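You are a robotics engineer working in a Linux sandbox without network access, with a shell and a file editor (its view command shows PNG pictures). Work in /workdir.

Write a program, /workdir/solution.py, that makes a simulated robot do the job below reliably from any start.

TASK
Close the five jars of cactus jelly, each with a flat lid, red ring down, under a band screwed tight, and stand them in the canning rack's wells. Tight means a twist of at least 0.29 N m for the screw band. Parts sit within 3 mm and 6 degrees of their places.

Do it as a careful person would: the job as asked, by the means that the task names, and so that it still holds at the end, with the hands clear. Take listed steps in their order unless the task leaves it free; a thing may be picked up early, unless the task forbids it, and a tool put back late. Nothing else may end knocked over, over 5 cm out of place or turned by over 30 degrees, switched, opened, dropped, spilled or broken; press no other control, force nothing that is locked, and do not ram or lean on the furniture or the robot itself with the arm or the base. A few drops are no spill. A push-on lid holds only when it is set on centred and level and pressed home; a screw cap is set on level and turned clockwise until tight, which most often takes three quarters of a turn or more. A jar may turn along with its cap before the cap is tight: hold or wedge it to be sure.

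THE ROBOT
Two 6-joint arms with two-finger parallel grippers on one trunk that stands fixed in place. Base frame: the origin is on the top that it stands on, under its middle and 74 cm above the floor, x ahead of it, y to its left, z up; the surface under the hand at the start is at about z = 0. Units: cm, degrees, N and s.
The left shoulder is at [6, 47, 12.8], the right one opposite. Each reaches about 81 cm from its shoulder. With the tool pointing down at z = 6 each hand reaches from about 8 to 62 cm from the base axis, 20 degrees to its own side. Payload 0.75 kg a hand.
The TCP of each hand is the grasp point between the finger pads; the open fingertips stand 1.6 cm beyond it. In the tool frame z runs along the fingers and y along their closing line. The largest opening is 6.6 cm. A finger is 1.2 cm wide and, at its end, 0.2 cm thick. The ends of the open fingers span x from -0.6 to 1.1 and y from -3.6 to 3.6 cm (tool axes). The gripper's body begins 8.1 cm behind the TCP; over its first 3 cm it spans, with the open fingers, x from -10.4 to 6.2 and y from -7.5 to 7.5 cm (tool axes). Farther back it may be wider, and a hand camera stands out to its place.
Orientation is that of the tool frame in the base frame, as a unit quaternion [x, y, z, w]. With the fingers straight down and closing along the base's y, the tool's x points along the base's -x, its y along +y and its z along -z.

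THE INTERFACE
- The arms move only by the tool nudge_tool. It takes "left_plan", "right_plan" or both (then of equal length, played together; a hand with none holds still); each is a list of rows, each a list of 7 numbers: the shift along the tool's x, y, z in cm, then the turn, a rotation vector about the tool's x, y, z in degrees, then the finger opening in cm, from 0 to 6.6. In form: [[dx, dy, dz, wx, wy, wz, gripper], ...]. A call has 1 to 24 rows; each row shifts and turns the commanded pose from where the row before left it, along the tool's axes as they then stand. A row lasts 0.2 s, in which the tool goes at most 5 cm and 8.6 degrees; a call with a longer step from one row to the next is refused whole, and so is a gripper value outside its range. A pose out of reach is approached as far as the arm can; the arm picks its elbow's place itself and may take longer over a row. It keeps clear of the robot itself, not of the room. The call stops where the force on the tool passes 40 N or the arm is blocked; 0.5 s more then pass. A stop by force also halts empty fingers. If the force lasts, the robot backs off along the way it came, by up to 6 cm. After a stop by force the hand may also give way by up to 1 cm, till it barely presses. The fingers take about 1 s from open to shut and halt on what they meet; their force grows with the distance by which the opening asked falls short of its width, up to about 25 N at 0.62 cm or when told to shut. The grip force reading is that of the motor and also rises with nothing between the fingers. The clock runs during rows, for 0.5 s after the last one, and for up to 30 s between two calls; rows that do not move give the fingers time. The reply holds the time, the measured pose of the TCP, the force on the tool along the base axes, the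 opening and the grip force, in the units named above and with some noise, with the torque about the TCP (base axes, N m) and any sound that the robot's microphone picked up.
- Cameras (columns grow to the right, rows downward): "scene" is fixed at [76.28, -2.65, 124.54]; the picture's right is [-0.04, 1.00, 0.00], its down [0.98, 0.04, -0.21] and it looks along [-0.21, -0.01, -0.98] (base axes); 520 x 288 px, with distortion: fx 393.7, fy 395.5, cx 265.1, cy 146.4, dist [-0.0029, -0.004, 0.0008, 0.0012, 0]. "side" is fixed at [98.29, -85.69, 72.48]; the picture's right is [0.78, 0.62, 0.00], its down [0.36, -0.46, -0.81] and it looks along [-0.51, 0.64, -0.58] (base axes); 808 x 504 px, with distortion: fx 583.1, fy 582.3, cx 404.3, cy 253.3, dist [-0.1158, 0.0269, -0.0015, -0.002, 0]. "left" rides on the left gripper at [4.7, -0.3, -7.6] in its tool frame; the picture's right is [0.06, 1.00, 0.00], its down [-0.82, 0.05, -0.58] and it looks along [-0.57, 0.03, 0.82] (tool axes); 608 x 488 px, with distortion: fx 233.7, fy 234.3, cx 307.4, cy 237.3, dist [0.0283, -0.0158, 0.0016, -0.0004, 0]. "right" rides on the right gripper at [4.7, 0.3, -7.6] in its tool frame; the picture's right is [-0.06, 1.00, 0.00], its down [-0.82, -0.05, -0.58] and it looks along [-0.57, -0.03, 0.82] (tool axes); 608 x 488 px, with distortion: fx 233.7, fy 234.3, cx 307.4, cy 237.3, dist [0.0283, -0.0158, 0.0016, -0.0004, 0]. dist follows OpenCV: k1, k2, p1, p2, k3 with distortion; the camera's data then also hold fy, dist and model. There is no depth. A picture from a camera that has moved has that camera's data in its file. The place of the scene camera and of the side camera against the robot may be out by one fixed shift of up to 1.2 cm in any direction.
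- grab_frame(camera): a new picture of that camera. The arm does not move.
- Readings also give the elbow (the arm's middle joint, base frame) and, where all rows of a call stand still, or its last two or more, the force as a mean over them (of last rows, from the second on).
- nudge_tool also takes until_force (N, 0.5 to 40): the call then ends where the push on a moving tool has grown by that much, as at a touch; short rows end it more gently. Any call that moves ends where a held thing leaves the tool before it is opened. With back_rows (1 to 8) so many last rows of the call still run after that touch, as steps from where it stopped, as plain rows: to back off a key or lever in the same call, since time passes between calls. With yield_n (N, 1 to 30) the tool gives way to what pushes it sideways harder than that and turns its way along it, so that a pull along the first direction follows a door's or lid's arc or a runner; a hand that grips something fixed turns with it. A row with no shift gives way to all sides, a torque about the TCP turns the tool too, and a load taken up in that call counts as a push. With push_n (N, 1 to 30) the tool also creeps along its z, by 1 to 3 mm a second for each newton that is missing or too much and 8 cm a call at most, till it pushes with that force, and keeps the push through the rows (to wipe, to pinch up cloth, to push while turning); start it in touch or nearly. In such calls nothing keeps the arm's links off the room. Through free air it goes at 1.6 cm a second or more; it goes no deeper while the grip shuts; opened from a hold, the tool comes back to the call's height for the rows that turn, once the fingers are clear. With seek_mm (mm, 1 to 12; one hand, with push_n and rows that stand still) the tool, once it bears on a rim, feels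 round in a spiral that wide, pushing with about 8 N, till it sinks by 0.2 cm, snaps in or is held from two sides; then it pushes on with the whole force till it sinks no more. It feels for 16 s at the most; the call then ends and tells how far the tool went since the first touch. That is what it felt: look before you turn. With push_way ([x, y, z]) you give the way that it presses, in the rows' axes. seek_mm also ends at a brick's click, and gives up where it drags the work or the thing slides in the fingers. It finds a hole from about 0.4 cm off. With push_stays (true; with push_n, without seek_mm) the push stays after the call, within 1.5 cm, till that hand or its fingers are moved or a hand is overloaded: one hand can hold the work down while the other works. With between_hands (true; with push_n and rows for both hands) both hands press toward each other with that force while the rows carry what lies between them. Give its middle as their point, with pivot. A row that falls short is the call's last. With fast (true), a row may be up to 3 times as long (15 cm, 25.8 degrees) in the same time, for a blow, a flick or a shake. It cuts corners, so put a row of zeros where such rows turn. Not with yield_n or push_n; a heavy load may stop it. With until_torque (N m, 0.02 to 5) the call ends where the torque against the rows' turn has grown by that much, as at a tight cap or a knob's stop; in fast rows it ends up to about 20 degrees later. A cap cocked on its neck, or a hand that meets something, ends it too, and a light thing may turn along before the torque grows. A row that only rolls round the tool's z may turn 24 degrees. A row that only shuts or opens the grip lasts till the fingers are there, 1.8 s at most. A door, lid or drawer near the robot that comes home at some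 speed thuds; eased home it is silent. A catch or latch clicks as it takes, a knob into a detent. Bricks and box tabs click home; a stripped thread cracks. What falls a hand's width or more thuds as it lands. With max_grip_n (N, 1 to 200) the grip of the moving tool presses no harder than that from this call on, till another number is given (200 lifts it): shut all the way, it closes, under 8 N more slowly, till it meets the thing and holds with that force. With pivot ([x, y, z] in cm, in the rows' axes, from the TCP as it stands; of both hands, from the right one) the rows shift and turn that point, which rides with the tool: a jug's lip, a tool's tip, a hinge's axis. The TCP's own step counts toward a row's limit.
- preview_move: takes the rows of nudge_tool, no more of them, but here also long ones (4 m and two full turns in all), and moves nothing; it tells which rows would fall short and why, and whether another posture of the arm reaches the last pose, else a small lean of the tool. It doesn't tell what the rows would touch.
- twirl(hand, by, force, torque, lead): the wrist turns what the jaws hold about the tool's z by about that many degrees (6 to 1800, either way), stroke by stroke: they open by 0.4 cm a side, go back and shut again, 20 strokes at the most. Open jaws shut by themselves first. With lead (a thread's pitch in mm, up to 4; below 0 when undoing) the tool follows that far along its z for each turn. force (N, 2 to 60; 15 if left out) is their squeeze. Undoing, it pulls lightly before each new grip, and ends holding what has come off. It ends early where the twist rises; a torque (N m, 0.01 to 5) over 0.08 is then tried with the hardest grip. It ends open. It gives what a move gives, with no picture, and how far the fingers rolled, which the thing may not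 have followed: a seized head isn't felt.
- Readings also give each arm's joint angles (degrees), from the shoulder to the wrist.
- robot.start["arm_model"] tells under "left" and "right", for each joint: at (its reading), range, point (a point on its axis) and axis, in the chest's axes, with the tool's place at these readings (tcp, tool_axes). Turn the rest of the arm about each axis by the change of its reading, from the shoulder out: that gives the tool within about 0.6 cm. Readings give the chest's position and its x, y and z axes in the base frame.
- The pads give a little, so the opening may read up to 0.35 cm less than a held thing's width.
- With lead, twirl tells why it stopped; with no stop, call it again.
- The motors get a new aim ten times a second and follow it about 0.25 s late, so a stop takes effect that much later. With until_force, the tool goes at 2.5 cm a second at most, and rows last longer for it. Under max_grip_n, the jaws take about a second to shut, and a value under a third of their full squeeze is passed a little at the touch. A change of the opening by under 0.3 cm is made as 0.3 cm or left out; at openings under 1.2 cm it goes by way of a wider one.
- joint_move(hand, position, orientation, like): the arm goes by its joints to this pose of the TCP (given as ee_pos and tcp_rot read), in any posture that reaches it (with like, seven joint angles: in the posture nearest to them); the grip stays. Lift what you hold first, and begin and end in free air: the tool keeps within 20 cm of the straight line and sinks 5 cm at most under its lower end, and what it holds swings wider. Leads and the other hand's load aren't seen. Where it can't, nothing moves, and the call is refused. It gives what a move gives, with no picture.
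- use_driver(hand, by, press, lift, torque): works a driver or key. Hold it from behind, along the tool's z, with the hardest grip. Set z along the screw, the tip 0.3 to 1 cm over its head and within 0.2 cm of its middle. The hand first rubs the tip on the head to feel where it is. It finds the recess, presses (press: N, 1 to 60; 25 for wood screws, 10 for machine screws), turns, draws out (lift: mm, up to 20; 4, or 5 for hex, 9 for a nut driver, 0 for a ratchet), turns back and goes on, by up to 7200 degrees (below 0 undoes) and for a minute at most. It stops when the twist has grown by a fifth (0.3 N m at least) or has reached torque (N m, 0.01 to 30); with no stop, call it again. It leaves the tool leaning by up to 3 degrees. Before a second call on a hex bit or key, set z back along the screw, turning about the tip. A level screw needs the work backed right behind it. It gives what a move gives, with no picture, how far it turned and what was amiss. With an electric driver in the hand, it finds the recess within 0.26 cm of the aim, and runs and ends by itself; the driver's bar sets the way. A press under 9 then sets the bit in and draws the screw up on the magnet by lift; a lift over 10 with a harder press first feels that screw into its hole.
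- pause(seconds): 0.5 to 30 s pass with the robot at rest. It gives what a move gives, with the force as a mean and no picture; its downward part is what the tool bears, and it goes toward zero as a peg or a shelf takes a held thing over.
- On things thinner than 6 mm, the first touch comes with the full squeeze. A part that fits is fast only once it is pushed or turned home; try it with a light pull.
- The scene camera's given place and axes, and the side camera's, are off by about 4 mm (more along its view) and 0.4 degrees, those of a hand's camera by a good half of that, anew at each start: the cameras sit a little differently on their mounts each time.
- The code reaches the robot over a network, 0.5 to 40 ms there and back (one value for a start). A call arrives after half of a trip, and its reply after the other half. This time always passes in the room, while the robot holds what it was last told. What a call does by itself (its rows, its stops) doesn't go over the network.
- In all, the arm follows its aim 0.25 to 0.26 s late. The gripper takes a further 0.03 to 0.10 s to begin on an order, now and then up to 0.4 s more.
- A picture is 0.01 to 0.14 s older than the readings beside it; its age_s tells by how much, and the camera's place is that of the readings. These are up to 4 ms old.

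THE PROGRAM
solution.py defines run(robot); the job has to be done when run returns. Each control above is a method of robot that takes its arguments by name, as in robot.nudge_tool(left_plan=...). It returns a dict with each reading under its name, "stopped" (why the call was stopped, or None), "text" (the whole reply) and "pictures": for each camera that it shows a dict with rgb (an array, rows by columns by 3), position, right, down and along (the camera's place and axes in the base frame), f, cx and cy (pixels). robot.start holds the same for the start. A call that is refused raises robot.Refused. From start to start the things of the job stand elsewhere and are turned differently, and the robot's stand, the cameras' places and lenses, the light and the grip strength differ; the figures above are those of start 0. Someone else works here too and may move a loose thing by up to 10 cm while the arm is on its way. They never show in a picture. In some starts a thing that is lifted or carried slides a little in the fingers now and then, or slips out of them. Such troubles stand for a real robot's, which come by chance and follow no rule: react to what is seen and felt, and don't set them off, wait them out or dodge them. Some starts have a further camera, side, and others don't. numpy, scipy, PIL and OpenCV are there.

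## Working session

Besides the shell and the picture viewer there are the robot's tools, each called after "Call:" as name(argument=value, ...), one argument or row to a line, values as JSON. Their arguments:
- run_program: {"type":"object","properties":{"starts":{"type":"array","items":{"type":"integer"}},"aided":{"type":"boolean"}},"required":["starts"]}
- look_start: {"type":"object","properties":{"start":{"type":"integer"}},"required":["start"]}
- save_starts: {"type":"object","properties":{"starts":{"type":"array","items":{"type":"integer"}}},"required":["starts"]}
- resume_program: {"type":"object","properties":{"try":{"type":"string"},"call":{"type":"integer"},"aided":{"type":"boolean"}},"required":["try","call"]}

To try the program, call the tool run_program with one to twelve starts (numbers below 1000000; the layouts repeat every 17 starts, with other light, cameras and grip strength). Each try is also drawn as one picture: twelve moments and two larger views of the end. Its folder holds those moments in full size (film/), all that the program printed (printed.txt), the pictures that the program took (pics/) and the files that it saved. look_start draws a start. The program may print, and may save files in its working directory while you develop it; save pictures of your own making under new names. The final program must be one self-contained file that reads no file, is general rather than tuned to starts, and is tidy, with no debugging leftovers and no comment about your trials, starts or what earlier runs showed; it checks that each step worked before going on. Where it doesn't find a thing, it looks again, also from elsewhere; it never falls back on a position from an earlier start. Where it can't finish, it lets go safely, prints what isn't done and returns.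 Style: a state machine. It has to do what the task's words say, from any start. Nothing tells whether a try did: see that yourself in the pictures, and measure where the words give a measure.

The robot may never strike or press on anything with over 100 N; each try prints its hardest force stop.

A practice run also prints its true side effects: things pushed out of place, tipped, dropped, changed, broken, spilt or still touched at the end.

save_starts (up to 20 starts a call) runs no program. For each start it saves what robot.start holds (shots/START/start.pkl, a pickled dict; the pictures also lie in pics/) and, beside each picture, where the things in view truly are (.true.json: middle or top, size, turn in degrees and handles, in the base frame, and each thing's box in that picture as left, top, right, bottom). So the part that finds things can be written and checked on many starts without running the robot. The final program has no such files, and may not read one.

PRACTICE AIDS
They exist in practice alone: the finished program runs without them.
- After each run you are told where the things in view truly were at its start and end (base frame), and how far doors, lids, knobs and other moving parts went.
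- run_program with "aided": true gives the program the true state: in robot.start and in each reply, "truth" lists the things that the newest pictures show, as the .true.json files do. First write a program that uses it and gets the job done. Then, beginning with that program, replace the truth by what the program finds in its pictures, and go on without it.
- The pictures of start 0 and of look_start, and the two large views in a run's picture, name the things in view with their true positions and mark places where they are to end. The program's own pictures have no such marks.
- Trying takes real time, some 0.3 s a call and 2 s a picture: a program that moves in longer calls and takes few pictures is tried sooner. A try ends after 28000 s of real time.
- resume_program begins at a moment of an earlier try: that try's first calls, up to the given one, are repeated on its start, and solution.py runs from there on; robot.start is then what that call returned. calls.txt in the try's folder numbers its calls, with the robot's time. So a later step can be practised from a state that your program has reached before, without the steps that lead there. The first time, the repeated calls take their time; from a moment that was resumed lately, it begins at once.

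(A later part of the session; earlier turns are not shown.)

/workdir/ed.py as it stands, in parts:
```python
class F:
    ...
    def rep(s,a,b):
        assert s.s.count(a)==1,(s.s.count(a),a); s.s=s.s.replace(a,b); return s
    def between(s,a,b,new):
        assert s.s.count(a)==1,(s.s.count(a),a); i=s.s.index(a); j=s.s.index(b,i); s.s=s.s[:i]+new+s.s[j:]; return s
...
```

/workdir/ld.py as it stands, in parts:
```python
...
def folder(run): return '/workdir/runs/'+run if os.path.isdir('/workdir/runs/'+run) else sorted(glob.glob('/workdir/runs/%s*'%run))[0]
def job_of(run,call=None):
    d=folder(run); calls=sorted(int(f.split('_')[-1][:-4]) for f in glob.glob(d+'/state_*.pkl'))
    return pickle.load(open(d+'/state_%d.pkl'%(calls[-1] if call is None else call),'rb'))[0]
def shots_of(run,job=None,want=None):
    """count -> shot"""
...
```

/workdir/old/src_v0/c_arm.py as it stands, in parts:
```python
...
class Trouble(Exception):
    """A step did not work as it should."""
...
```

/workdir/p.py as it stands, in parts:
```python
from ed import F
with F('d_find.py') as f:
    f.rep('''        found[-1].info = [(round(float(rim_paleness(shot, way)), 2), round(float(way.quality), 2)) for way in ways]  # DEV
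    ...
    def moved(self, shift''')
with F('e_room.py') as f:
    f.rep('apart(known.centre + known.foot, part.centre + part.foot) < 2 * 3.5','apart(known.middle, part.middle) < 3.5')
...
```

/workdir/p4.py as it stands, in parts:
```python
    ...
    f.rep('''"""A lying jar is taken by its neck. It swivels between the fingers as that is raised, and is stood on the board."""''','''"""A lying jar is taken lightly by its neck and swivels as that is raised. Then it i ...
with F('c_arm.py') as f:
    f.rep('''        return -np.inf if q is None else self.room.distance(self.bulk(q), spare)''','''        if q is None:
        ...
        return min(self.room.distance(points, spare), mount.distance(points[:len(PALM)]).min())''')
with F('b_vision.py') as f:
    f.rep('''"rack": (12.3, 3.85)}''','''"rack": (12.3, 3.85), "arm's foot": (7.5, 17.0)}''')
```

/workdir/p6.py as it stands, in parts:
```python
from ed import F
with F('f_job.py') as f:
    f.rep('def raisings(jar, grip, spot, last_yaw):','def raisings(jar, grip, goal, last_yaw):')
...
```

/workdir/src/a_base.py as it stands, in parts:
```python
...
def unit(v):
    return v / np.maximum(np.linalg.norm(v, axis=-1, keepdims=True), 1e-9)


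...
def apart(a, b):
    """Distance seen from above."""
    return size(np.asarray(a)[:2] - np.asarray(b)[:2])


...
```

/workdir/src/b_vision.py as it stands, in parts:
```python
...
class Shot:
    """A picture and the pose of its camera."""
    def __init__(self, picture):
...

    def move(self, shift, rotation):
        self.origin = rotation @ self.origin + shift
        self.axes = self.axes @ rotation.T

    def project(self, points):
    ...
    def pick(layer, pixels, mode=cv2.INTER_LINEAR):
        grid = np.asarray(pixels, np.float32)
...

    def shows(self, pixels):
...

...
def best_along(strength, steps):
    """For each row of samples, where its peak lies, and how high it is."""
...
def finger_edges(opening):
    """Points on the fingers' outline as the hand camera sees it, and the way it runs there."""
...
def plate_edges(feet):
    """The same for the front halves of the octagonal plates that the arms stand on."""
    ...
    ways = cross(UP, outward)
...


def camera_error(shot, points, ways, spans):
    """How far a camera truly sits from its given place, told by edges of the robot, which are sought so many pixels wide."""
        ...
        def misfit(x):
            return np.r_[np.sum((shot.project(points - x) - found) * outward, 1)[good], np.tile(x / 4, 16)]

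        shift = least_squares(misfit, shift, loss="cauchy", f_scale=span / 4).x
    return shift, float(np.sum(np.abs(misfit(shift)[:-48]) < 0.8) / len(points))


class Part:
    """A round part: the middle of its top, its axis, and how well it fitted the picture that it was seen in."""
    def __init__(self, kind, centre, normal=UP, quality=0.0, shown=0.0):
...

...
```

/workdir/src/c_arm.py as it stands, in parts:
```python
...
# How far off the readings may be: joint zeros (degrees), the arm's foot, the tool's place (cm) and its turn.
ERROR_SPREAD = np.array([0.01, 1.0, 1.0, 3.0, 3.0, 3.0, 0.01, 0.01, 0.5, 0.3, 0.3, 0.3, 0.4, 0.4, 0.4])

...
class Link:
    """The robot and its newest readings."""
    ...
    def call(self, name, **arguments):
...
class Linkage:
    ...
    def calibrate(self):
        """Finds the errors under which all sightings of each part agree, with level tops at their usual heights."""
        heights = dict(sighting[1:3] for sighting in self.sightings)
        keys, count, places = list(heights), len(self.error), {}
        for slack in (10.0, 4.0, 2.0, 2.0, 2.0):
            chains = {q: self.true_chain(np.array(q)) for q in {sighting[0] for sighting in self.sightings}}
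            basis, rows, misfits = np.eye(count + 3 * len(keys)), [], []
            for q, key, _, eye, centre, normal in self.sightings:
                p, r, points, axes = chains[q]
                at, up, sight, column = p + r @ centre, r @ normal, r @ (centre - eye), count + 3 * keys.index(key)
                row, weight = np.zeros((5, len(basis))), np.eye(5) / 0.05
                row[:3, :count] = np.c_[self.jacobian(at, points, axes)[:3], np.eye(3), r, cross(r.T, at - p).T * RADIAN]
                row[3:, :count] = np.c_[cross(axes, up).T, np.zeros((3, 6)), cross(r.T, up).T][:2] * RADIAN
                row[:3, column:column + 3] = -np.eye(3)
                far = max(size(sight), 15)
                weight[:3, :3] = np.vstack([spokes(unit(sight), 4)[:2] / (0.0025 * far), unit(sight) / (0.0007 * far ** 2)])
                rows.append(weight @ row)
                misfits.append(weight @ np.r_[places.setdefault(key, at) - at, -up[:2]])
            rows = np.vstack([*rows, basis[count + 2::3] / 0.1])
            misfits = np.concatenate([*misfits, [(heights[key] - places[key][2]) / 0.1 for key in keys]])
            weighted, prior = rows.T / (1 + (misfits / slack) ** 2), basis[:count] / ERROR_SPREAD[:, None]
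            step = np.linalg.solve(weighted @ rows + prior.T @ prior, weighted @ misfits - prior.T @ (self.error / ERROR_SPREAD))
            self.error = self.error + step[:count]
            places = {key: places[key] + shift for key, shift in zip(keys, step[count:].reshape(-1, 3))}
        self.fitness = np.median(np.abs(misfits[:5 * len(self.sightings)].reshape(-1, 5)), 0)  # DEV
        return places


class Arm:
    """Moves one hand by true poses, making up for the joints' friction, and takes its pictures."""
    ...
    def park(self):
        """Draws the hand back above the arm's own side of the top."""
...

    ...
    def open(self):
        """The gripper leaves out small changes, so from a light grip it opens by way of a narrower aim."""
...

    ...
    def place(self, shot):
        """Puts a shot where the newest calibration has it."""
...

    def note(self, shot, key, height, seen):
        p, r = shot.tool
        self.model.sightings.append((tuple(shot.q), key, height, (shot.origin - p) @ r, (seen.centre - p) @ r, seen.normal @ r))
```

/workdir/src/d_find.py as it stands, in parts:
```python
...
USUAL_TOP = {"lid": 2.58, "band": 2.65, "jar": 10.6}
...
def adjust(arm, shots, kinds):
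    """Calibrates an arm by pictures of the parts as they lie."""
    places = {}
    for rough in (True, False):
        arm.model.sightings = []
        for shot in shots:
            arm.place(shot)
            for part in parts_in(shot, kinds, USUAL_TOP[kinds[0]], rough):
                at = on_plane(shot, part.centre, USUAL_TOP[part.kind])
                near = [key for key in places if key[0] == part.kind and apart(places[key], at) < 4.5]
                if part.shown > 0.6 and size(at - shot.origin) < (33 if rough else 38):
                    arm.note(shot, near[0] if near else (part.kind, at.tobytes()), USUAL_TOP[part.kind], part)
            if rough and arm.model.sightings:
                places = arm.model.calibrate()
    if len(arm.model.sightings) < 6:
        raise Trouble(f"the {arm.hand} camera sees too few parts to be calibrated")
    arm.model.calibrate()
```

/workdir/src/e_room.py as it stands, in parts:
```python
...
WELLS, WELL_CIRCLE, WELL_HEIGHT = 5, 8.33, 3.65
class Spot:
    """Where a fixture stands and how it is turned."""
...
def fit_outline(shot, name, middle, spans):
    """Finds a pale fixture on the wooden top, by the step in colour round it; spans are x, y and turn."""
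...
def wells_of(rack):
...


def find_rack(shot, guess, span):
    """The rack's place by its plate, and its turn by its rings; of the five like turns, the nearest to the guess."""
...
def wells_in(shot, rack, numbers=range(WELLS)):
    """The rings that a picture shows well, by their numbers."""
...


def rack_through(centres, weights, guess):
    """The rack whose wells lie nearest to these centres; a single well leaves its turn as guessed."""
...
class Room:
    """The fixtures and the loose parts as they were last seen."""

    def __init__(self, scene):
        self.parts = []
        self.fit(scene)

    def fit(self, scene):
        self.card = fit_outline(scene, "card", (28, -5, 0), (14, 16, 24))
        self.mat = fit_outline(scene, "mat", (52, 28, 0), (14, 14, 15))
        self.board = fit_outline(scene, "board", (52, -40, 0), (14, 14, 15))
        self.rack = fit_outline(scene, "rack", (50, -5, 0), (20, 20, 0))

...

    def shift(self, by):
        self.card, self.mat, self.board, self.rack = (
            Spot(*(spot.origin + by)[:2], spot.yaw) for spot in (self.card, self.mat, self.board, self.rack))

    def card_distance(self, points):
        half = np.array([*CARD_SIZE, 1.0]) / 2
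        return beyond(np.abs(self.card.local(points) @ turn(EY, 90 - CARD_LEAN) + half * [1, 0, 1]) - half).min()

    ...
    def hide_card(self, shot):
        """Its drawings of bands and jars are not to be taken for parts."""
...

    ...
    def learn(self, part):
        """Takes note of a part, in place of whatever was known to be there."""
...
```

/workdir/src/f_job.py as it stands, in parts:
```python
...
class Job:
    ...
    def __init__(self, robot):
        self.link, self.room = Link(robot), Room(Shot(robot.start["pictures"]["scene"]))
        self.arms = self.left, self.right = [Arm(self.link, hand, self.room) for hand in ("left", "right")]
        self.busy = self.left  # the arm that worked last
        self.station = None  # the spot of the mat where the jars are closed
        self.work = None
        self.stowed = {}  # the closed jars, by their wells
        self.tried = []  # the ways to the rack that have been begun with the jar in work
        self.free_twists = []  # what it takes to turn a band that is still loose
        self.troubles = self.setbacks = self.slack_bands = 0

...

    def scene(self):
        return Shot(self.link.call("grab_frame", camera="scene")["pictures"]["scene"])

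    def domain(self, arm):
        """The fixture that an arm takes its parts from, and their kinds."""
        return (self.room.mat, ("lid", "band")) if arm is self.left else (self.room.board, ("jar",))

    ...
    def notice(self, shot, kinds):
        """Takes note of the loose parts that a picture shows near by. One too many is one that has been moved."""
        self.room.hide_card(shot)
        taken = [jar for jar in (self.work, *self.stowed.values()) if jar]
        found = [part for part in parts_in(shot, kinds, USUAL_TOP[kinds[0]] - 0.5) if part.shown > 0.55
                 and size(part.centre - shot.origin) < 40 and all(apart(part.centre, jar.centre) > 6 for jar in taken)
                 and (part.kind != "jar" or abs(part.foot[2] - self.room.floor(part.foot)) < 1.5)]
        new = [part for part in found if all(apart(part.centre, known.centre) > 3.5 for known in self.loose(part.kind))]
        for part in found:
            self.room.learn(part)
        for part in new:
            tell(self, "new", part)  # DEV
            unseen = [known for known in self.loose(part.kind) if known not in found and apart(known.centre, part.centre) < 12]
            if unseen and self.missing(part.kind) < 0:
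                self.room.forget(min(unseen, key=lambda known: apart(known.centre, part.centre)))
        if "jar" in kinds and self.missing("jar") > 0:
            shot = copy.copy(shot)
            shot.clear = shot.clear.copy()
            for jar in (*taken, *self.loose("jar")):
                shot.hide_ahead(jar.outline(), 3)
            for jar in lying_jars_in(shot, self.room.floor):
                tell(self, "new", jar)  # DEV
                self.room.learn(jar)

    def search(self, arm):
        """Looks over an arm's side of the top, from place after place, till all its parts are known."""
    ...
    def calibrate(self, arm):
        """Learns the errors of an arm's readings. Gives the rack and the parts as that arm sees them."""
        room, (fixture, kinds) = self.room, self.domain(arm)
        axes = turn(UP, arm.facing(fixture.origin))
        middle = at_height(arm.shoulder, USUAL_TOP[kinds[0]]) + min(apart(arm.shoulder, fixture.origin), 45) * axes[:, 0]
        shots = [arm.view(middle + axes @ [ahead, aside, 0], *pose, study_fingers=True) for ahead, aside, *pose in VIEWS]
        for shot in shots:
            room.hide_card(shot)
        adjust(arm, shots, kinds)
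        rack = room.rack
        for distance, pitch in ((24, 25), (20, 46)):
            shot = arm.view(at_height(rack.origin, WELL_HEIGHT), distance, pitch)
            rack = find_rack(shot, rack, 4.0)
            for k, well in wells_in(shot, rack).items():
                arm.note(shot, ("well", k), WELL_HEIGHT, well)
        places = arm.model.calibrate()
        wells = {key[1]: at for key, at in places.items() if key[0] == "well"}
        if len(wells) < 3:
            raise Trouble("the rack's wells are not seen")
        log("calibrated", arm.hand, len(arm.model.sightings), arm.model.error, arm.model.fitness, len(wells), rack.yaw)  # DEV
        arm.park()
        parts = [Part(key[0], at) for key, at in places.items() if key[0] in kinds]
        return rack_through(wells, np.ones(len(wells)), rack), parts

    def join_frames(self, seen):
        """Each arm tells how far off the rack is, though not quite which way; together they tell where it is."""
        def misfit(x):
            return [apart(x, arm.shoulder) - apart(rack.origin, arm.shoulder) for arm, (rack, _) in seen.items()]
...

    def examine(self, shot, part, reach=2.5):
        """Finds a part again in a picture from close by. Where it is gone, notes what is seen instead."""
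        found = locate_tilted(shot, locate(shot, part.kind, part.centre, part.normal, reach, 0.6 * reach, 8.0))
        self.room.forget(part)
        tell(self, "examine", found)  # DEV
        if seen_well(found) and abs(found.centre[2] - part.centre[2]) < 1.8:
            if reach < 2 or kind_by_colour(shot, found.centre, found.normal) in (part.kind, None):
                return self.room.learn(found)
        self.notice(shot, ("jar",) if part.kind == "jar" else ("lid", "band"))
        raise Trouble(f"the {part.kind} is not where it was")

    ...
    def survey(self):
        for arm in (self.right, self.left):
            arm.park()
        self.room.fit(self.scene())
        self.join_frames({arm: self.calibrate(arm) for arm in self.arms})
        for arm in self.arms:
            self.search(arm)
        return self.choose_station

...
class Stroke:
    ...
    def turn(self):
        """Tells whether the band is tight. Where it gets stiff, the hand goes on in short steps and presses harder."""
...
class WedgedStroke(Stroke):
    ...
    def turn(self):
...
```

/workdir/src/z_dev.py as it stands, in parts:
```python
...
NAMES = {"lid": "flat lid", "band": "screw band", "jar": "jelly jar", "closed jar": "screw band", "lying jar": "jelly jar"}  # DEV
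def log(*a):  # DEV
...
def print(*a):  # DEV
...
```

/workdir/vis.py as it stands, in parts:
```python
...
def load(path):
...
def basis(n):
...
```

```bash
cd /workdir && cat src/z_dev.py dv.sh ld.py lib.py ed.py t37.py t68.py t55.py; cat build.py | head -60
```

```text
import pickle, time, glob as _glob  # DEV
np.set_printoptions(precision=2, suppress=True, linewidth=200)  # DEV
RESUME, STOP, T0, LINK, SHOTS = None, None, time.time(), [None], []  # DEV
NAMES = {"lid": "flat lid", "band": "screw band", "jar": "jelly jar", "closed jar": "screw band", "lying jar": "jelly jar"}  # DEV
def log(*a):  # DEV
    with open("log.txt", "a") as f: _print(LINK[0].count if LINK[0] else 0, *a, file=f)  # DEV
import builtins; _print = builtins.print  # DEV
def print(*a):  # DEV
    log(*a)  # DEV
    if not str(a[0]).startswith("  !"): _print(LINK[0].count if LINK[0] else 0, *a)  # DEV
def keep(arm, shot):  # DEV
    SHOTS.append((arm.link.count, arm.hand, shot.origin, shot.axes, shot.tool, shot.q, arm.width, shot.focal, shot.middle, shot.dist, arm.held and (arm.held.kind, arm.held.centre, arm.held.normal)))  # DEV
    pickle.dump(SHOTS, open("shots.pkl", "wb"))  # DEV
def nearest_true(link, name, at):  # DEV
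    return min([t for t in link.truth or [] if t["name"] == name], key=lambda t: size(np.array(t["centre"]) - at), default=None)  # DEV
def tell(job, tag, part, fresh=False):  # DEV
    text = ""  # DEV
    if fresh and job.link.truth: job.scene()  # DEV
    mid = part.centre - part.normal * {"lid": 0.18, "band": 0.83, "jar": 4.8, "lying jar": 4.8, "closed jar": 0.83}[part.kind]  # DEV
    t = nearest_true(job.link, NAMES[part.kind], mid)  # DEV
    if t: text = "| true %s d %s tilt %s" % (t["centre"], mid - t["centre"], t["tilt"])  # DEV
    log(tag, part.kind, part.centre, "lean %.1f q %.2f %.2f" % (part.lean, part.quality, part.shown), text)  # DEV
def angles(stroke):  # DEV
    link = stroke.arm.link  # DEV
    if not link.truth or not WATCH: return ""  # DEV
    link.call("grab_frame", camera="side" if "side" in WATCH else "scene")  # DEV
    j, b = nearest_true(link, "jelly jar", stroke.centre), nearest_true(link, "screw band", stroke.centre)  # DEV
    return "jar %s %s band %s %s" % (j["centre"], j["yaw"], b["centre"], b["yaw"])  # DEV
WATCH = ""  # DEV
def checkpoint(job, state):  # DEV
    LINK[0] = job.link  # DEV
    name = getattr(state, "func", state).__name__  # DEV
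    log("==", name, "t %.0f real %.0f" % (job.link.reading["t"], time.time() - T0))  # DEV
    robot, reading = job.link.robot, job.link.reading  # DEV
    plays = [a.__dict__.pop("play", None) for a in (job.left, job.right)]  # DEV
    job.link.robot, job.link.reading = None, {k: v for k, v in reading.items() if k != "pictures"}  # DEV
    known = [a.known for a in (job.left, job.right)]  # DEV
    job.left.known = job.right.known = (None, None)  # DEV
    pickle.dump((job, state), open("state_%d.pkl" % job.link.count, "wb"))  # DEV
    job.link.robot, job.link.reading = robot, reading  # DEV
    for a, play in zip((job.left, job.right), plays): a.__dict__.update({"play": play} if play else {})  # DEV
    if STOP and STOP(job, name): raise SystemExit  # DEV
def dev_run(robot):  # DEV
    if not RESUME: return run(robot)  # DEV
    job, state = pickle.load(open(sorted(_glob.glob("/workdir/runs/%s*/state_%d.pkl" % RESUME))[0], "rb"))  # DEV
    job.link.robot, job.link.truth = robot, robot.start.get("truth")  # DEV
    if EDIT: state = EDIT(job) or state  # DEV
    job.run(state)  # DEV
EDIT, HALT, PROBES = None, False, None  # DEV
def trace(job, arm, kind):  # DEV
    inner = arm.play  # DEV
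    def play(rows, **options):  # DEV
        inner(rows, **options)  # DEV
        F, (p, r) = arm.read("contact_force"), arm.pose  # DEV
        job.link.call("grab_frame", camera=arm.hand)  # DEV
        t = nearest_true(job.link, NAMES[kind], p)  # DEV
        log("   ~ corner", p + r @ HEEL, "F", F, "w", arm.width, arm.read("finger_force"), "rows", len(rows), t and (t["centre"], t["tilt"]), [u["centre"] for u in job.link.truth if "rack" in u["name"]])  # DEV
    arm.play = play  # DEV
#!/bin/bash
# dv.sh [resume-run call] [STOP] [extra code] : writes the development stub
cat > /workdir/solution.py <<EOT
import sys; sys.path.insert(0,'/workdir')
import lib
from lib import *
lib.RESUME=$([ -n "$1" ] && [ "$1" != - ] && echo "('$1',$2)" || echo None)
lib.STOP=${3:-None}
$(printf "%b" "$4")
def run(robot):
    try: lib.dev_run(robot)
    except SystemExit: pass
EOT
cd /workdir && python -c "import runpy; runpy.run_path(\"solution.py\"); print(\"stub ok\")"
from lib import *; import builtins; print=builtins.print
import glob,json,os
def folder(run): return '/workdir/runs/'+run if os.path.isdir('/workdir/runs/'+run) else sorted(glob.glob('/workdir/runs/%s*'%run))[0]
def job_of(run,call=None):
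    d=folder(run); calls=sorted(int(f.split('_')[-1][:-4]) for f in glob.glob(d+'/state_*.pkl'))
    return pickle.load(open(d+'/state_%d.pkl'%(calls[-1] if call is None else call),'rb'))[0]
def shots_of(run,job=None,want=None):
    """count -> shot"""
    d=folder(run); out={}
    pics=[f for f in sorted(glob.glob(d+'/pics/*.png'),key=lambda f:int(os.path.basename(f).split('_')[0])) if not os.path.basename(f).startswith('000_')]
    grabs=[int(l.split()[0]) for l in open(d+'/calls.txt') if 'grab_frame' in l][-len(pics):]
    by=dict(zip(grabs,pics))
    for count,hand,origin,axes,tool,q,width,focal,middle,dist,held in pickle.load(open(d+'/shots.pkl','rb')):
        if count not in by or want and not want(count,held): continue
        f=by[count]; assert hand in f,(f,hand)
        sh=Shot(dict(rgb=cv2.imread(f)[...,::-1],position=origin,right=axes[0],down=axes[1],along=axes[2],f=focal[0],fy=focal[1],cx=middle[0],cy=middle[1],dist=dist))
        sh.tool,sh.q,sh.hand,sh.width,sh.file=tool,q,hand,width,f; sh.held=held and Part(*held)
        sh.hide_fingers(*tool,width)
        if job: getattr(job,hand).place(sh)
        out[count]=sh
    return out
def canvas(sh,zoom=1): return cv2.resize(np.ascontiguousarray(sh.image[...,::-1]).astype(np.uint8),None,fx=zoom,fy=zoom,interpolation=cv2.INTER_CUBIC)
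def dots(im,sh,pts,zoom=1,col=(0,255,0)):
    for p in (sh.project(pts)+.5)*zoom-.5:
        if np.abs(p).max()<5000: cv2.circle(im,(int(p[0]*16),int(p[1]*16)),20,col,-1,8,4)
def sheet(ims,cols,name='w/a.png'):
    H=max(i.shape[0] for i in ims);W=max(i.shape[1] for i in ims)
    out=np.zeros((H*((len(ims)+cols-1)//cols),W*cols,3),np.uint8)
    for k,i in enumerate(ims): out[k//cols*H:k//cols*H+i.shape[0],k%cols*W:k%cols*W+i.shape[1]]=i
    cv2.imwrite('/workdir/'+name,out)
import glob
for _f in sorted(glob.glob('/workdir/src/*.py')): exec(compile(open(_f).read(),_f,'exec'))
class F:
    def __init__(s,p): s.p='/workdir/src/'+p; s.s=open(s.p).read()
    def rep(s,a,b):
        assert s.s.count(a)==1,(s.s.count(a),a); s.s=s.s.replace(a,b); return s
    def between(s,a,b,new):
        assert s.s.count(a)==1,(s.s.count(a),a); i=s.s.index(a); j=s.s.index(b,i); s.s=s.s[:i]+new+s.s[j:]; return s
    def __enter__(s): return s
    def __exit__(s,t,*a):
        if t is None: open(s.p,'w').write(s.s)
from t35 import *
d=float(sys.argv[1]); G=np.array([0.88+0.2*d,0,1.56-d])
def best(job,arm,foot,pitch,offs=(0,10,-10,20,-20)):
    out=[]
    for off in offs:
        r=attitude(arm.facing(foot)+off,pitch); drop=max((r@(G-[0.88,0,1.56]))[2],0)
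        qs=[arm.posture(G,foot+h*UP,r) for h in (8.4,10.02+drop+1.0)]
        if all(q is not None for q in qs): out.append((min(job.room.card_distance(arm.bulk(q)) for q in qs),off,qs[0]))
    return max(out,key=lambda o:min(o[0],3)-0.01*abs(o[1])) if out else None
def layout(n):
    job,s,tr=setup(n); room=job.room
    t=[t for t in (tr['things'] if isinstance(tr,dict) else tr) if 'rack' in t['name']][0]
    room.shift(at_height(t['centre'],0)-room.rack.origin); room.rack=Spot(*t['centre'][:2],t['yaw']+18)
    return job,s,tr
if __name__=='__main__':
  for n in range(17):
    job,s,tr=layout(n); room=job.room
    st=room.mat.world(np.array([3.8,3.8,1.0])-np.array([*MAT_SIZE,0])/2)
    st2=room.mat.world(np.array([8.8,3.8,1.0])-np.array([*MAT_SIZE,0])/2)
    for name,foot in [('st',st),('s5',st2)]+[('w%d'%k,at_height(w,0.8)) for k,w in enumerate(wells_of(room.rack))]:
        if apart(foot,job.right.shoulder)<64: continue
        line='L%-2d %s '%(n,name)
        for arm in job.arms:
            line+=' | %s %.0f '%(arm.hand[0],apart(foot,arm.shoulder))
            for pitch in (55,65,75,85):
                if arm is job.left and name[0]=='s': continue
                b=best(job,arm,foot,pitch); line+=' %11s'%('-' if b is None else '%.1f/%d/%d'%(min(b[0],9),b[1],b[2][4]))
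        print(line)
from ld import *
import lib,sys
def pic(f):
    j=json.load(open(f[:-4]+'.json')); j['rgb']=cv2.imread(f)[...,::-1]; return j
feet=[np.array([6,47,0.]),np.array([6,-47,0.])]
def true_rack(n):
    tr=json.load(open(glob.glob('shots/%d/pics/*scene.true.json'%n)[0])); tr=tr['things'] if isinstance(tr,dict) else tr
    return np.array([t for t in tr if 'rack' in t['name']][0]['centre'])
cases=[(n,glob.glob('shots/%d/pics/*scene.png'%n)[0]) for n in range(17)]+[(n,sorted(glob.glob('runs/086_start%d/pics/*scene.png'%n))[-1]) for n in (0,1,2,3,4,5,7,8,9,13,15,16)]
for R in map(float,sys.argv[1:]):
    lib.PLATE_RADIUS=R; errs=[]
    for n,f in cases:
        sh=Shot(pic(f)); r0=fit_outline(sh,'rack',(*true_rack(n)[:2],0),(3,3,0)).origin
        rm=Room.__new__(Room); rm.card=fit_outline(sh, 'card', (28, -5, 0), (14, 16, 24)); rm.hide_card(sh); shift,q=camera_error(sh,*plate_edges(feet),(7,5,3,2,1.5)); sh.origin=sh.origin+shift
        r=fit_outline(sh,'rack',(*true_rack(n)[:2],0),(3,3,0)).origin
        errs.append(np.r_[(r0-true_rack(n))[:2],(r-true_rack(n))[:2],q])
        if len(sys.argv)==2: print(n,shift,'%.2f'%q,errs[-1][:2],errs[-1][2:4])
    errs=np.array(errs); print(R,errs.mean(0),errs.std(0))
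from ld import *
import sys
ims=[]
for spec in sys.argv[3:]:
    run,calls=spec.split(':'); S=shots_of(run)
    if '-' in calls: a,b=map(int,calls.split('-')); cs=[c for c in S if a<=c<=b]
    else: cs=[int(c) for c in calls.split(',')]
    for c in cs:
        sh=S[c]; im=canvas(sh)
        if sh.held: draw(sh,sh.held.kind,sh.held.moved(*sh.tool),im)
        im[sh.clear==0]=(im[sh.clear==0]*0.7).astype(np.uint8)
        z=float(sys.argv[2]); im=cv2.resize(im,None,fx=z,fy=z,interpolation=cv2.INTER_AREA)
        cv2.putText(im,run[-8:]+':%d'%c,(3,14),0,0.5,(0,255,0),1); ims.append(im)
sheet(ims,int(sys.argv[1]))
"""Concatenates src into one self-contained file: python build.py [target]"""
import glob, sys, ast, re
target = sys.argv[1] if len(sys.argv) > 1 else '/workdir/solution.py'
text = ''
for f in sorted(glob.glob('/workdir/src/*.py')):
    if f.endswith('z_dev.py'): continue
    text += ''.join(l for l in open(f) if not l.rstrip().endswith('# DEV'))
    if not text.endswith('\n'): text += '\n'
text = re.sub(r'\n{4,}', '\n\n\n', text)
tree = ast.parse(text)
open(target, 'w').write(text)
import builtins, collections
stores = collections.Counter(); loads = collections.Counter()
for n in ast.walk(tree):
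    if isinstance(n, ast.Name): (loads if isinstance(n.ctx, ast.Load) else stores)[n.id] += 1
    elif isinstance(n, ast.Attribute): (loads if isinstance(n.ctx, ast.Load) else stores)['.' + n.attr] += 1
    elif isinstance(n, (ast.FunctionDef, ast.ClassDef)): stores['def ' + n.name] += 1
    elif isinstance(n, ast.arg): stores[n.arg] += 1
    elif isinstance(n, ast.alias): stores[(n.asname or n.name)] += 1
    elif isinstance(n, ast.ExceptHandler) and n.name: stores[n.name] += 1
for k in stores:
    name = k.replace('def ', '')
    if not loads[name] and not loads['.' + name] and name not in ('_', '__init__', 'run'): print('unused', k)
for k in loads:
    if k[0] != '.' and not stores[k] and not stores['def ' + k] and not hasattr(builtins, k): print('undefined', k)
for fn in ast.walk(tree):
    if isinstance(fn, ast.FunctionDef):
        s = {n.id for n in ast.walk(fn) if isinstance(n, ast.Name) and isinstance(n.ctx, ast.Store)} | {a.arg for a in fn.args.args}
        l = {n.id for n in ast.walk(fn) if isinstance(n, ast.Name) and isinstance(n.ctx, ast.Load)}
        if s - l - {'_', 'self'}: print('unused in', fn.name, s - l - {'_', 'self'})
print(len(text.splitlines()), 'lines; longest', max(map(len, text.splitlines())))
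```

```bash
cd /workdir && cat t35.py | head -30; grep -h "Trouble" runs/086_start*/log.txt | sed 's/^[0-9]* //' | sed 's/[-0-9.]\+/N/g' | sort | uniq -c | sort -rn | head -40; grep -h "left the\|leaves\|slipped" runs/086_start*/log.txt | head -5; python - <<'E'
import json,glob
tr=json.load(open(glob.glob('shots/0/pics/*scene.true.json')[0])); tr=tr['things'] if isinstance(tr,dict) else tr
seen=set()
for t in tr:
    if t['name'] not in seen: print(t); seen.add(t['name'])
E
```

```text
from ld import *
import sys
class R: pass
def setup(n):
    s=pickle.load(open('shots/%d/start.pkl'%n,'rb')); robot=R(); robot.start=s
    job=Job(robot)
    tr=json.load(open(glob.glob('shots/%d/pics/*scene*.true.json'%n)[0]))
    return job,s,tr
if __name__=='__main__':
  job,s,tr=setup(0); print([t for t in (tr['things'] if isinstance(tr,dict) else tr) if 'rack' in t['name']])
  job=job_of('062_start1',314); arm=job.right
  G=np.array([1.88,0,-3.44]); c=np.array([39.48,10.06,11.31]); r=attitude(arm.facing(c),55)
  for h in (4.5,0,-1.8):
    q=arm.posture(G,c+h*UP,r); print(q, job.room.card_distance(arm.bulk(q)))
  print(job.room.card.origin,job.room.card.yaw)
     35 Trouble: the right hand does not reach [N N N]
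     30 Trouble: the jar in work is not seen
     22 Trouble: no further jar is seen
     14 Trouble: the jar is not where it was
     13 Trouble: the well is not where it was
     11 Trouble: the left hand does not reach [N N N]
     10 Trouble: the right hand does not reach [N  N N]
      7 Trouble: the right hand has no room to take the next part
      4 Trouble: stopped in row N (left hand): the held thing left the tool
      3 Trouble: stopped in row N (right hand): the force on the tool passed its limit at N N (the readings are from after the stop)
      2 Trouble: the lid is not where it was
      2 Trouble: stopped in row N (right hand): the held thing left the tool
      1 Trouble: the lid does not sit in the fingers as it should
      1 Trouble: the jar does not go into its ring
      1 Trouble: the closed jar is not where it was
      1 Trouble: stopped in row N (left hand): the force on the tool passed its limit at N N (the readings are from after the stop)
      1 Trouble: stopped in row N (left hand): the arm was blocked
987   ! stop 987 ['left_ee_pos: [39.6, 11.07, 12.99]', 'left_contact_force: [1.2, -1.3, 0.4]', 'left_gripper_width: 4.65', 'left_elbow: [19.81, 32.7, 36.11]', "left joints allow a turn about the tool's z of: [310.0, -30.0]", 'stopped in row 4 (left hand): the held thing left the tool; the commanded pose is now the measured one'] 5
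987 Trouble: stopped in row 4 (left hand): the held thing left the tool
86   ! stop 86 ['right_ee_pos: [68.86, -27.7, 15.17]', 'right_contact_force: [-4.5, -0.5, -0.4]', 'right_gripper_width: 5.0', 'right_elbow: [26.51, -41.4, 34.81]', "right joints allow a turn about the tool's z of: [190.0, -150.0]", 'stopped in row 5 (right hand): the held thing left the tool; the commanded pose is now the measured one'] 5
86 Trouble: stopped in row 5 (right hand): the held thing left the tool
243   ! stop 243 ['right_ee_pos: [43.79, 12.54, 15.95]', 'right_contact_force: [2.7, 2.5, 0.4]', 'right_gripper_width: 4.99', 'right_elbow: [21.39, -27.69, 30.88]', "right joints allow a turn about the tool's z of: [230.0, -110.0]", 'stopped in row 7 (right hand): the held thing left the tool; the commanded pose is now the measured one'] 19
{'name': 'canning rack', 'centre': [45.5, -4.0, 1.9], 'size': [24.8, 24.8, 3.8], 'yaw': 92.0, 'tilt': 0, 'foot_top_z': [0.0, 3.8], 'box': [227, 92, 304, 170]}
{'name': 'jelly jar', 'centre': [60.8, -47.2, 5.8], 'size': [6.8, 6.8, 9.6], 'yaw': -63.0, 'tilt': 0, 'foot_top_z': [1.0, 10.6], 'box': [105, 156, 138, 183]}
{'name': 'flat lid', 'centre': [59.2, 17.0, 2.4], 'size': [6.7, 6.7, 0.4], 'yaw': 89.0, 'tilt': 0, 'foot_top_z': [2.2, 2.6], 'box': [321, 165, 342, 186]}
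{'name': 'screw band', 'centre': [37.2, 17.2, 1.8], 'size': [7.4, 7.4, 1.6], 'yaw': 89.0, 'tilt': 0, 'foot_top_z': [1.0, 2.7], 'box': [321, 97, 344, 120]}
```

```bash
cd /workdir && cat > p1.py <<'E'
from ed import F
with F('b_vision.py') as f:
    f.rep('''            return np.r_[np.sum((shot.project(points - x) - found) * outward, 1)[good], np.tile(x / 4, 16)]

        shift = least_squares(misfit, shift, loss="cauchy", f_scale=span / 4).x
    return shift, float(np.sum(np.abs(misfit(shift)[:-48]) < 0.8) / len(points))
''','''            return np.sum((shot.project(points - x) - found) * outward, 1)[good]

        shift = least_squares(lambda x: np.r_[span / 4 * np.arcsinh(misfit(x) * 4 / span), x], shift, loss="soft_l1", f_scale=span / 3).x
    return shift, float(np.sum(np.abs(misfit(shift)) < 0.8) / len(points))
''')
E
cp src/b_vision.py w/b_before.py; OMP_NUM_THREADS=1 python t68.py 10.2 10.2 | tail -1; cat > t71.py <<'E'
from ld import *
import lib
# variants of camera_error on plate + finger data
def variant(kind):
    def ce(shot, points, ways, spans):
        light = cv2.GaussianBlur(np.log(shot.image.mean(2) + 30), (0, 0), 0.7)
        shift = np.zeros(3)
        for span in spans:
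            pixels = shot.project(points - shift)
            along = unit(shot.project(points - shift + 0.01 * ways) - pixels)
            outward = np.c_[along[:, 1], -along[:, 0]]
            steps = np.arange(-span, span + 0.1, 0.5)
            line = pixels[:, None] + steps[:, None] * outward[:, None]
            rise = shot.pick(light, line + 0.5 * outward[:, None]) - shot.pick(light, line - 0.5 * outward[:, None])
            where, height = best_along(np.sign(rise.sum()) * rise, steps)
            found, good = pixels + where[:, None] * outward, (height > 0.05) & shot.shows(pixels)
            def misfit(x): return np.sum((shot.project(points - x) - found) * outward, 1)[good]
            if kind==0: shift = least_squares(lambda x:np.r_[misfit(x),np.tile(x/4,16)], shift, loss="cauchy", f_scale=span / 4).x
            if kind==1: shift = least_squares(lambda x:np.r_[span/4*np.arctan(misfit(x)*4/span),x], shift).x
            if kind==2: shift = least_squares(lambda x:np.r_[span/3*np.arctan(misfit(x)*3/span),x], shift).x
        return shift, float(np.sum(np.abs(misfit(shift)) < 0.8) / len(points))
    return ce
def pic(f):
    j=json.load(open(f[:-4]+'.json')); j['rgb']=cv2.imread(f)[...,::-1]; return j
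feet=[np.array([6,47,0.]),np.array([6,-47,0.])]
def true_rack(n):
    tr=json.load(open(glob.glob('shots/%d/pics/*scene.true.json'%n)[0])); tr=tr['things'] if isinstance(tr,dict) else tr
    return np.array([t for t in tr if 'rack' in t['name']][0]['centre'])
cases=[(n,glob.glob('shots/%d/pics/*scene.png'%n)[0]) for n in range(17)]+[(n,sorted(glob.glob('runs/086_start%d/pics/*scene.png'%n))[-1]) for n in (0,1,2,3,4,5,7,8,9,13,15,16)]
errs={k:[] for k in range(3)}
for n,f in cases:
    sh=Shot(pic(f)); rm=Room.__new__(Room); rm.card=fit_outline(sh, 'card', (28, -5, 0), (14, 16, 24)); rm.hide_card(sh); o=sh.origin
    for k in errs:
        sh.origin=o; shift,q=variant(k)(sh,*plate_edges(feet),(7,5,3,2,1.5)); sh.origin=o+shift
        errs[k].append(np.r_[(fit_outline(sh,'rack',(*true_rack(n)[:2],0),(3,3,0)).origin-true_rack(n))[:2],q])
for k in errs: e=np.array(errs[k]); print(k,e.mean(0),e.std(0),np.abs(e).max(0))
for run in ('086_start0','086_start3','086_start16'):
    S=shots_of(run,want=lambda c,h:c<80); 
    for hand in ('left','right'):
        out={k:[] for k in range(3)}
        for c,sh in S.items():
            if sh.hand==hand and sh.width>6.5:
                p,r=sh.tool; sh.move(-r.T@p,r.T); sh.clear[3:-3,3:-3]=1; sh.origin=sh.origin+[0.1,-0.15,0.1]
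                for k in out: s,q=variant(k)(sh,*finger_edges(sh.width),(14,9,5,3,2)); out[k].append(np.r_[s+[0.1,-0.15,0.1],q])
        print(run,hand,*[(np.median(o,0),np.std(o,0)[:3]) for o in out.values()])
E
OMP_NUM_THREADS=1 python t71.py
```

```text
10.2 [-0.18  0.08  0.05  0.17  0.66] [0.58 0.86 0.25 0.32 0.15]
0 [0.05 0.17 0.66] [0.25 0.32 0.15] [0.7  1.05 0.98]
1 [0.05 0.15 0.64] [0.29 0.28 0.15] [0.7  0.65 0.96]
2 [0.05 0.16 0.65] [0.28 0.29 0.15] [0.7  0.65 0.98]
086_start0 left (array([0.02, 0.  , 0.03, 0.9 ]), array([0.08, 0.07, 0.03])) (array([0.02, 0.  , 0.03, 0.9 ]), array([0.08, 0.07, 0.03])) (array([0.02, 0.  , 0.03, 0.92]), array([0.08, 0.07, 0.03]))
086_start0 right (array([-0.02, -0.02,  0.01,  0.98]), array([0.07, 0.07, 0.03])) (array([-0.02, -0.02,  0.  ,  0.98]), array([0.07, 0.07, 0.03])) (array([-0.02, -0.01,  0.01,  0.98]), array([0.07, 0.07, 0.03]))
086_start3 left (array([ 0.1 ,  0.  , -0.03,  0.96]), array([0.1 , 0.13, 0.04])) (array([ 0.1 , -0.  , -0.03,  0.94]), array([0.1 , 0.13, 0.04])) (array([ 0.1 , -0.  , -0.03,  0.94]), array([0.1 , 0.13, 0.04]))
086_start3 right (array([ 0.01,  0.01, -0.01,  0.88]), array([0.08, 0.09, 0.03])) (array([ 0.01,  0.01, -0.01,  0.81]), array([0.08, 0.09, 0.03])) (array([ 0.01,  0.01, -0.02,  0.88]), array([0.08, 0.09, 0.03]))
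086_start16 left (array([-0.01, -0.06,  0.02,  0.97]), array([0.17, 0.11, 0.06])) (array([-0.02, -0.06,  0.02,  0.97]), array([0.17, 0.11, 0.06])) (array([-0.02, -0.06,  0.02,  0.97]), array([0.17, 0.11, 0.05]))
086_start16 right (array([ 0.  , -0.19,  0.02,  0.88]), array([0.09, 0.12, 0.03])) (array([ 0.  , -0.19,  0.02,  0.85]), array([0.09, 0.12, 0.03])) (array([ 0.  , -0.19,  0.02,  0.88]), array([0.09, 0.12, 0.03]))
```

```bash
cd /workdir && cat > p1.py <<'E'
from ed import F
with F('b_vision.py') as f:
    f.rep('''            return np.r_[np.sum((shot.project(points - x) - found) * outward, 1)[good], np.tile(x / 4, 16)]

        shift = least_squares(misfit, shift, loss="cauchy", f_scale=span / 4).x
    return shift, float(np.sum(np.abs(misfit(shift)[:-48]) < 0.8) / len(points))
''','''            return np.sum((shot.project(points - x) - found) * outward, 1)[good]

        shift = least_squares(lambda x: np.r_[span / 3 * np.arctan(misfit(x) * 3 / span), x], shift).x
    return shift, float(np.sum(np.abs(misfit(shift)) < 0.8) / len(points))
''')
with F('e_room.py') as f:
    f.between('''    def __init__(self, scene):
        self.parts = []''','''        self.mat = fit_outline''','''    def __init__(self):
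        self.parts = []
        self.card = self.mat = self.board = self.rack = None

    def fit(self, scene, feet):
        """Finds the fixtures. The plates under the arms' feet tell where the scene camera truly is."""
        self.card = fit_outline(scene, "card", (28, -5, 0), (14, 16, 24))
        masked = scene.copy()
        self.hide_card(masked)
        scene.origin = scene.origin + camera_error(masked, *plate_edges(feet), (7, 5, 3, 2, 1.5))[0]
        self.card = fit_outline(scene, "card", (*self.card.origin[:2], self.card.yaw), (2.5, 2.5, 3))
''')
    f.between('''    def shift(self, by):''','''    def card_distance''','')
with F('b_vision.py') as f:
    f.rep('''    def move(self, shift, rotation):
        self.origin = rotation @ self.origin + shift
''','''    def copy(self):
        """The same picture, with a mask of its own."""
        twin = copy.copy(self)
        twin.clear = self.clear.copy()
        return twin

    def move(self, shift, rotation):
        self.origin = rotation @ self.origin + shift
''')
with F('c_arm.py') as f:
    f.rep("ERROR_SPREAD = np.array([0.01, 1.0,","ERROR_SPREAD = np.array([1.5, 1.0,")
    f.rep('''        """Finds the errors under which all sightings of each part agree, with level tops at their usual heights."""
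        heights = dict(sighting[1:3] for sighting in self.sightings)
        keys, count, places = list(heights), len(self.error), {}
''','''        """Finds the errors under which all sightings of each part agree, with level tops at their places as far as known."""
        known = dict(sighting[1:3] for sighting in self.sightings)
        keys, count, places = list(known), len(self.error), {}
        expected, spread = np.concatenate(list(known.values())), np.tile([0.5, 0.5, 0.1], len(keys))
        given = ~np.isnan(expected)
''')
    f.rep('''            rows = np.vstack([*rows, basis[count + 2::3] / 0.1])
            misfits = np.concatenate([*misfits, [(heights[key] - places[key][2]) / 0.1 for key in keys]])
''','''            rows = np.vstack([*rows, (basis[count:] / spread[:, None])[given]])
            misfits = np.concatenate([*misfits, ((expected - np.concatenate([places[key] for key in keys])) / spread)[given]])
''')
    f.rep('''    def note(self, shot, key, height, seen):
        p, r = shot.tool
        self.model.sightings.append((tuple(shot.q), key, height, (shot.origin''','''    def note(self, shot, key, place, seen):
        p, r = shot.tool
        self.model.sightings.append((tuple(shot.q), key, place, (shot.origin''')
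with F('d_find.py') as f:
    f.rep("(part.kind, at.tobytes()), USUAL_TOP[part.kind], part)","(part.kind, at.tobytes()), [np.nan, np.nan, at[2]], part)")
with F('f_job.py') as f:
    f.rep('''        self.link, self.room = Link(robot), Room(Shot(robot.start["pictures"]["scene"]))
        self.arms = self.left, self.right = [Arm(self.link, hand, self.room) for hand in ("left", "right")]
''','''        self.link, self.room = Link(robot), Room()
        self.arms = self.left, self.right = [Arm(self.link, hand, self.room) for hand in ("left", "right")]
        self.map_room(robot.start)
''')
    f.between('''    def scene(self):''','''    def domain''','''    def map_room(self, reply=None):
        reply = reply or self.link.call("grab_frame", camera="scene")
        self.room.fit(Shot(reply["pictures"]["scene"]), [arm.shoulder for arm in self.arms])

''')
    f.rep('''            shot = copy.copy(shot)
            shot.clear = shot.clear.copy()
''','''            shot = shot.copy()
''')
    f.rep('''"""Learns the errors of an arm's readings. Gives the rack and the parts as that arm sees them."""''','''"""Learns the errors of an arm's readings, and where its parts are. Gives the rack's turn."""''')
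    f.rep('''arm.note(shot, ("well", k), WELL_HEIGHT, well)''','''arm.note(shot, ("well", k), wells_of(rack)[k] - rack.origin + room.rack.origin, well)''')
    f.between('''        arm.park()
        parts = [Part(key[0], at)''','''    def examine''','''        arm.park()
        for key, at in places.items():
            if key[0] in kinds:
                room.learn(Part(key[0], at))
        return rack_through(wells, np.ones(len(wells)), rack).yaw

''')
    f.rep('''        self.room.fit(self.scene())
        self.join_frames({arm: self.calibrate(arm) for arm in self.arms})
        for arm in self.arms:
            self.search(arm)
''','''        self.map_room()
        before, yaws = self.room.rack.origin, [self.calibrate(arm) for arm in self.arms]
        self.map_room()
        if apart(before, self.room.rack.origin) > 1.0:
            raise Trouble("the rack has been moved")
        self.room.rack = Spot(*self.room.rack.origin[:2], yaws[-1])
        log("rack", self.room.rack.origin, yaws)  # DEV
        for arm in (self.right, self.left):
            self.search(arm)
''')
with F('z_dev.py') as f:
    f.rep('job.scene()','job.link.call("grab_frame", camera="scene")')
E
python p1.py && cat > t72.py <<'E'
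from ld import *
import lib,sys
def pic(f):
    j=json.load(open(f[:-4]+'.json')); j['rgb']=cv2.imread(f)[...,::-1]; return j
def truth(n):
    tr=json.load(open(glob.glob('shots/%d/pics/*scene.true.json'%n)[0])); return tr['things'] if isinstance(tr,dict) else tr
for n in map(int,sys.argv[1:]):
    run='086_start%d'%n; calls=sorted(int(f.split('_')[-1][:-4]) for f in glob.glob(folder(run)+'/state_*.pkl'))
    old=job_of(run,calls[1]); job=job_of(run,calls[1]); room=job.room
    room.fit(Shot(pic(sorted(glob.glob('runs/%s/pics/*scene.png'%run))[-1])),[a.shoulder for a in job.arms])
    S=shots_of(run,want=lambda c,h:c<=calls[1]); tr=truth(n)
    for arm,oarm in zip(job.arms,old.arms):
        shots=[s for s in S.values() if s.hand==arm.hand][:11]; arm.model.error*=0
        for s in shots: arm.place(s)
        for s in shots[:9]: room.hide_card(s)
        kinds=job.domain(arm)[1]; adjust(arm,shots[:9],kinds); rack=room.rack
        for shot in shots[9:]:
            arm.place(shot); rack=find_rack(shot,rack,4.0)
            for k,well in wells_in(shot,rack).items(): arm.note(shot,("well",k),wells_of(rack)[k]-rack.origin+room.rack.origin,well)
        places=arm.model.calibrate()
        def err(kind,at):
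            t=min([t for t in tr if t['name']==NAMES[kind]],key=lambda t:apart(t['centre'],at)); return (at-t['centre'])[:2]
        e=np.median([err(k[0],at) for k,at in places.items() if k[0] in kinds],0)
        eo=np.median([err(p.kind,p.centre) for p in old.room.parts if p.kind in kinds],0)
        wells={k[1]:at for k,at in places.items() if k[0]=='well'}; rk=rack_through(wells,np.ones(len(wells)),rack)
        t=[t for t in tr if 'rack' in t['name']][0]['centre']
        print(n,arm.hand,'parts new',e,'old',eo,'| rack new',(rk.origin-t)[:2],'old',(old.room.rack.origin-t)[:2],'scene',(room.rack.origin-t)[:2],'yaw %.1f'%rk.yaw,arm.model.error[:6],arm.model.fitness)
E
(OMP_NUM_THREADS=1 python -u t72.py 0 1 2 3 4 5 > w/o1.txt 2>&1 &  OMP_NUM_THREADS=1 python -u t72.py 7 8 9 13 15 16 > w/o2.txt 2>&1; wait); cat w/o1.txt w/o2.txt
```

```text
0 left parts new [0.03 0.07] old [-0.02  0.03] | rack new [-0.01 -0.03] old [-0.08 -0.04] scene [ 0.  -0.2] yaw -33.7 [ 0.07  0.77 -0.26 -0.08 -0.23  0.06] [0.2  0.29 0.24 0.27 0.29]
0 right parts new [ 0.16 -0.18] old [ 0.15 -0.02] | rack new [ 0.08 -0.17] old [-0.08 -0.04] scene [ 0.  -0.2] yaw -33.7 [ 0.89  0.26 -0.24 -2.45 -0.6   2.59] [0.14 0.21 0.18 0.11 0.12]
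1 left parts new [ 0.29 -0.07] old [ 0.17 -0.51] | rack new [0.31 0.04] old [-0.36 -0.34] scene [ 0.35 -0.2 ] yaw -36.6 [ 1.45 -0.03  0.2  -2.95 -1.84 -0.64] [0.39 0.31 0.32 0.35 0.38]
1 right parts new [-0.4  -0.38] old [-0.57 -0.2 ] | rack new [-0.05 -0.48] old [-0.36 -0.34] scene [ 0.35 -0.2 ] yaw -36.8 [-0.34  0.3  -0.06 -1.03  1.34 -1.12] [0.33 0.31 0.37 0.16 0.14]
2 left parts new [-0.45  0.44] old [-0.54  0.64] | rack new [-0.09  0.43] old [-0.2   0.58] scene [0.25 0.  ] yaw -33.0 [ 0.24  0.48 -0.14 -1.34  1.51 -0.73] [0.38 0.43 0.32 0.21 0.37]
2 right parts new [0.   0.09] old [-0.06  0.59] | rack new [0.18 0.03] old [-0.2   0.58] scene [0.25 0.  ] yaw -33.1 [-0.77 -0.21  0.24  1.76 -0.49  1.58] [0.21 0.2  0.32 0.29 0.15]
3 left parts new [0.58 0.01] old [ 0.46 -0.17] | rack new [0.37 0.09] old [ 0.12 -0.11] scene [0.3  0.15] yaw 21.0 [ 1.31  0.42 -0.21 -3.02 -1.23 -0.94] [0.27 0.32 0.21 0.23 0.27]
3 right parts new [ 0.11 -0.02] old [ 0.08 -0.11] | rack new [0.12 0.02] old [ 0.12 -0.11] scene [0.3  0.15] yaw 21.7 [ 0.71  0.26 -0.53 -2.2   0.03  3.75] [0.39 0.14 0.24 0.13 0.08]
4 left parts new [ 0.05 -0.15] old [-0.09 -0.8 ] | rack new [ 0.21 -0.2 ] old [-0.51 -0.87] scene [-0.05  0.1 ] yaw 35.1 [-0.41 -0.26  0.34  1.23 -0.4  -4.28] [0.25 0.39 0.22 0.3  0.3 ]
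4 right parts new [-0.64 -0.57] old [-0.79 -0.76] | rack new [-0.53 -0.37] old [-0.51 -0.87] scene [-0.05  0.1 ] yaw 34.8 [ 0.85  0.27 -0.08 -3.74  2.64  1.41] [0.27 0.23 0.12 0.08 0.13]
5 left parts new [-0.06  0.37] old [-0.15  0.01] | rack new [0.16 0.34] old [-0.28  0.03] scene [0.35 0.55] yaw 33.8 [-0.31  0.58 -0.15  0.32 -0.05 -1.25] [0.31 0.39 0.24 0.62 0.32]
5 right parts new [-0.04 -0.05] old [-0.2  -0.06] | rack new [-0.1  0.2] old [-0.28  0.03] scene [0.35 0.55] yaw 33.4 [-0.31  0.14 -0.02  0.77  0.34 -3.27] [0.32 0.43 0.23 0.13 0.09]
7 left parts new [0.01 0.  ] old [-0.28 -0.44] | rack new [-0.27  0.01] old [-0.96 -0.34] scene [ 0.05 -0.55] yaw 30.3 [-0.68  0.   -0.18  2.04  0.3  -0.16] [0.39 0.33 0.24 0.2  0.25]
7 right parts new [-0.88 -0.98] old [-1.03 -0.31] | rack new [-0.31 -0.87] old [-0.96 -0.34] scene [ 0.05 -0.55] yaw 29.1 [-0.16  0.22 -0.39 -2.59  2.92  4.97] [0.19 0.3  0.1  0.12 0.1 ]
8 left parts new [ 0.2  -0.29] old [ 0.31 -0.35] | rack new [ 0.28 -0.34] old [ 0.37 -0.52] scene [-0.1   0.15] yaw 33.2 [-0.75  0.13  0.03  2.18 -1.06 -0.36] [0.23 0.34 0.28 0.38 0.21]
8 right parts new [ 0.06 -0.16] old [ 0.1  -0.62] | rack new [-0.01 -0.01] old [ 0.37 -0.52] scene [-0.1   0.15] yaw 32.9 [ 1.91 -0.1   0.63 -4.77 -1.42 -1.73] [0.25 0.26 0.21 0.12 0.13]
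9 left parts new [-0.05  0.58] old [-0.18  0.34] | rack new [0.59 0.55] old [0.24 0.33] scene [0.8 0.2] yaw -34.6 [ 0.11  0.43  0.02 -2.07  0.17 -0.23] [0.39 0.26 0.34 0.32 0.33]
9 right parts new [0.28 0.04] old [0.12 0.36] | rack new [0.6 0.1] old [0.24 0.33] scene [0.8 0.2] yaw -35.1 [-1.47 -0.61  0.18  3.51 -0.48 -1.83] [0.18 0.17 0.23 0.13 0.15]
13 left parts new [-0.64  0.73] old [-1.2  -0.26] | rack new [-0.43  0.8 ] old [-1.96 -0.05] scene [0.   0.15] yaw -18.2 [ 0.62  0.66 -0.18 -3.25  2.17  0.01] [0.36 0.29 0.32 0.32 0.37]
13 right parts new [-1.51 -0.15] old [-1.67  0.08] | rack new [-1.62 -0.19] old [-1.96 -0.05] scene [0.   0.15] yaw -18.6 [-0.87  0.37 -0.08  1.91  4.5  -1.83] [0.43 0.31 0.2  0.17 0.12]
15 left parts new [0.09 0.1 ] old [ 0.08 -0.16] | rack new [0.53 0.01] old [ 0.33 -0.31] scene [0.25 0.7 ] yaw 37.4 [-0.8   0.02 -0.06  1.45  0.62  0.04] [0.53 0.59 0.22 0.25 0.35]
15 right parts new [0.01 0.31] old [ 0.05 -0.08] | rack new [-0.09  0.37] old [ 0.33 -0.31] scene [0.25 0.7 ] yaw -34.9 [-0.4   0.13 -0.07  1.64  0.19 -4.59] [0.2  0.28 0.24 0.1  0.12]
16 left parts new [ 0.56 -0.01] old [ 0.31 -0.31] | rack new [0.13 0.3 ] old [-0.34  0.05] scene [ 0.4 -0.1] yaw -34.5 [ 0.37  0.35 -0.58 -0.13 -1.36 -0.19] [0.31 0.37 0.33 0.33 0.25]
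16 right parts new [-0.23 -0.34] old [-0.45  0.04] | rack new [ 0.06 -0.24] old [-0.34  0.05] scene [ 0.4 -0.1] yaw -35.2 [-1.87  0.23 -0.58  3.39  1.36  0.51] [0.29 0.27 0.17 0.12 0.1 ]
```

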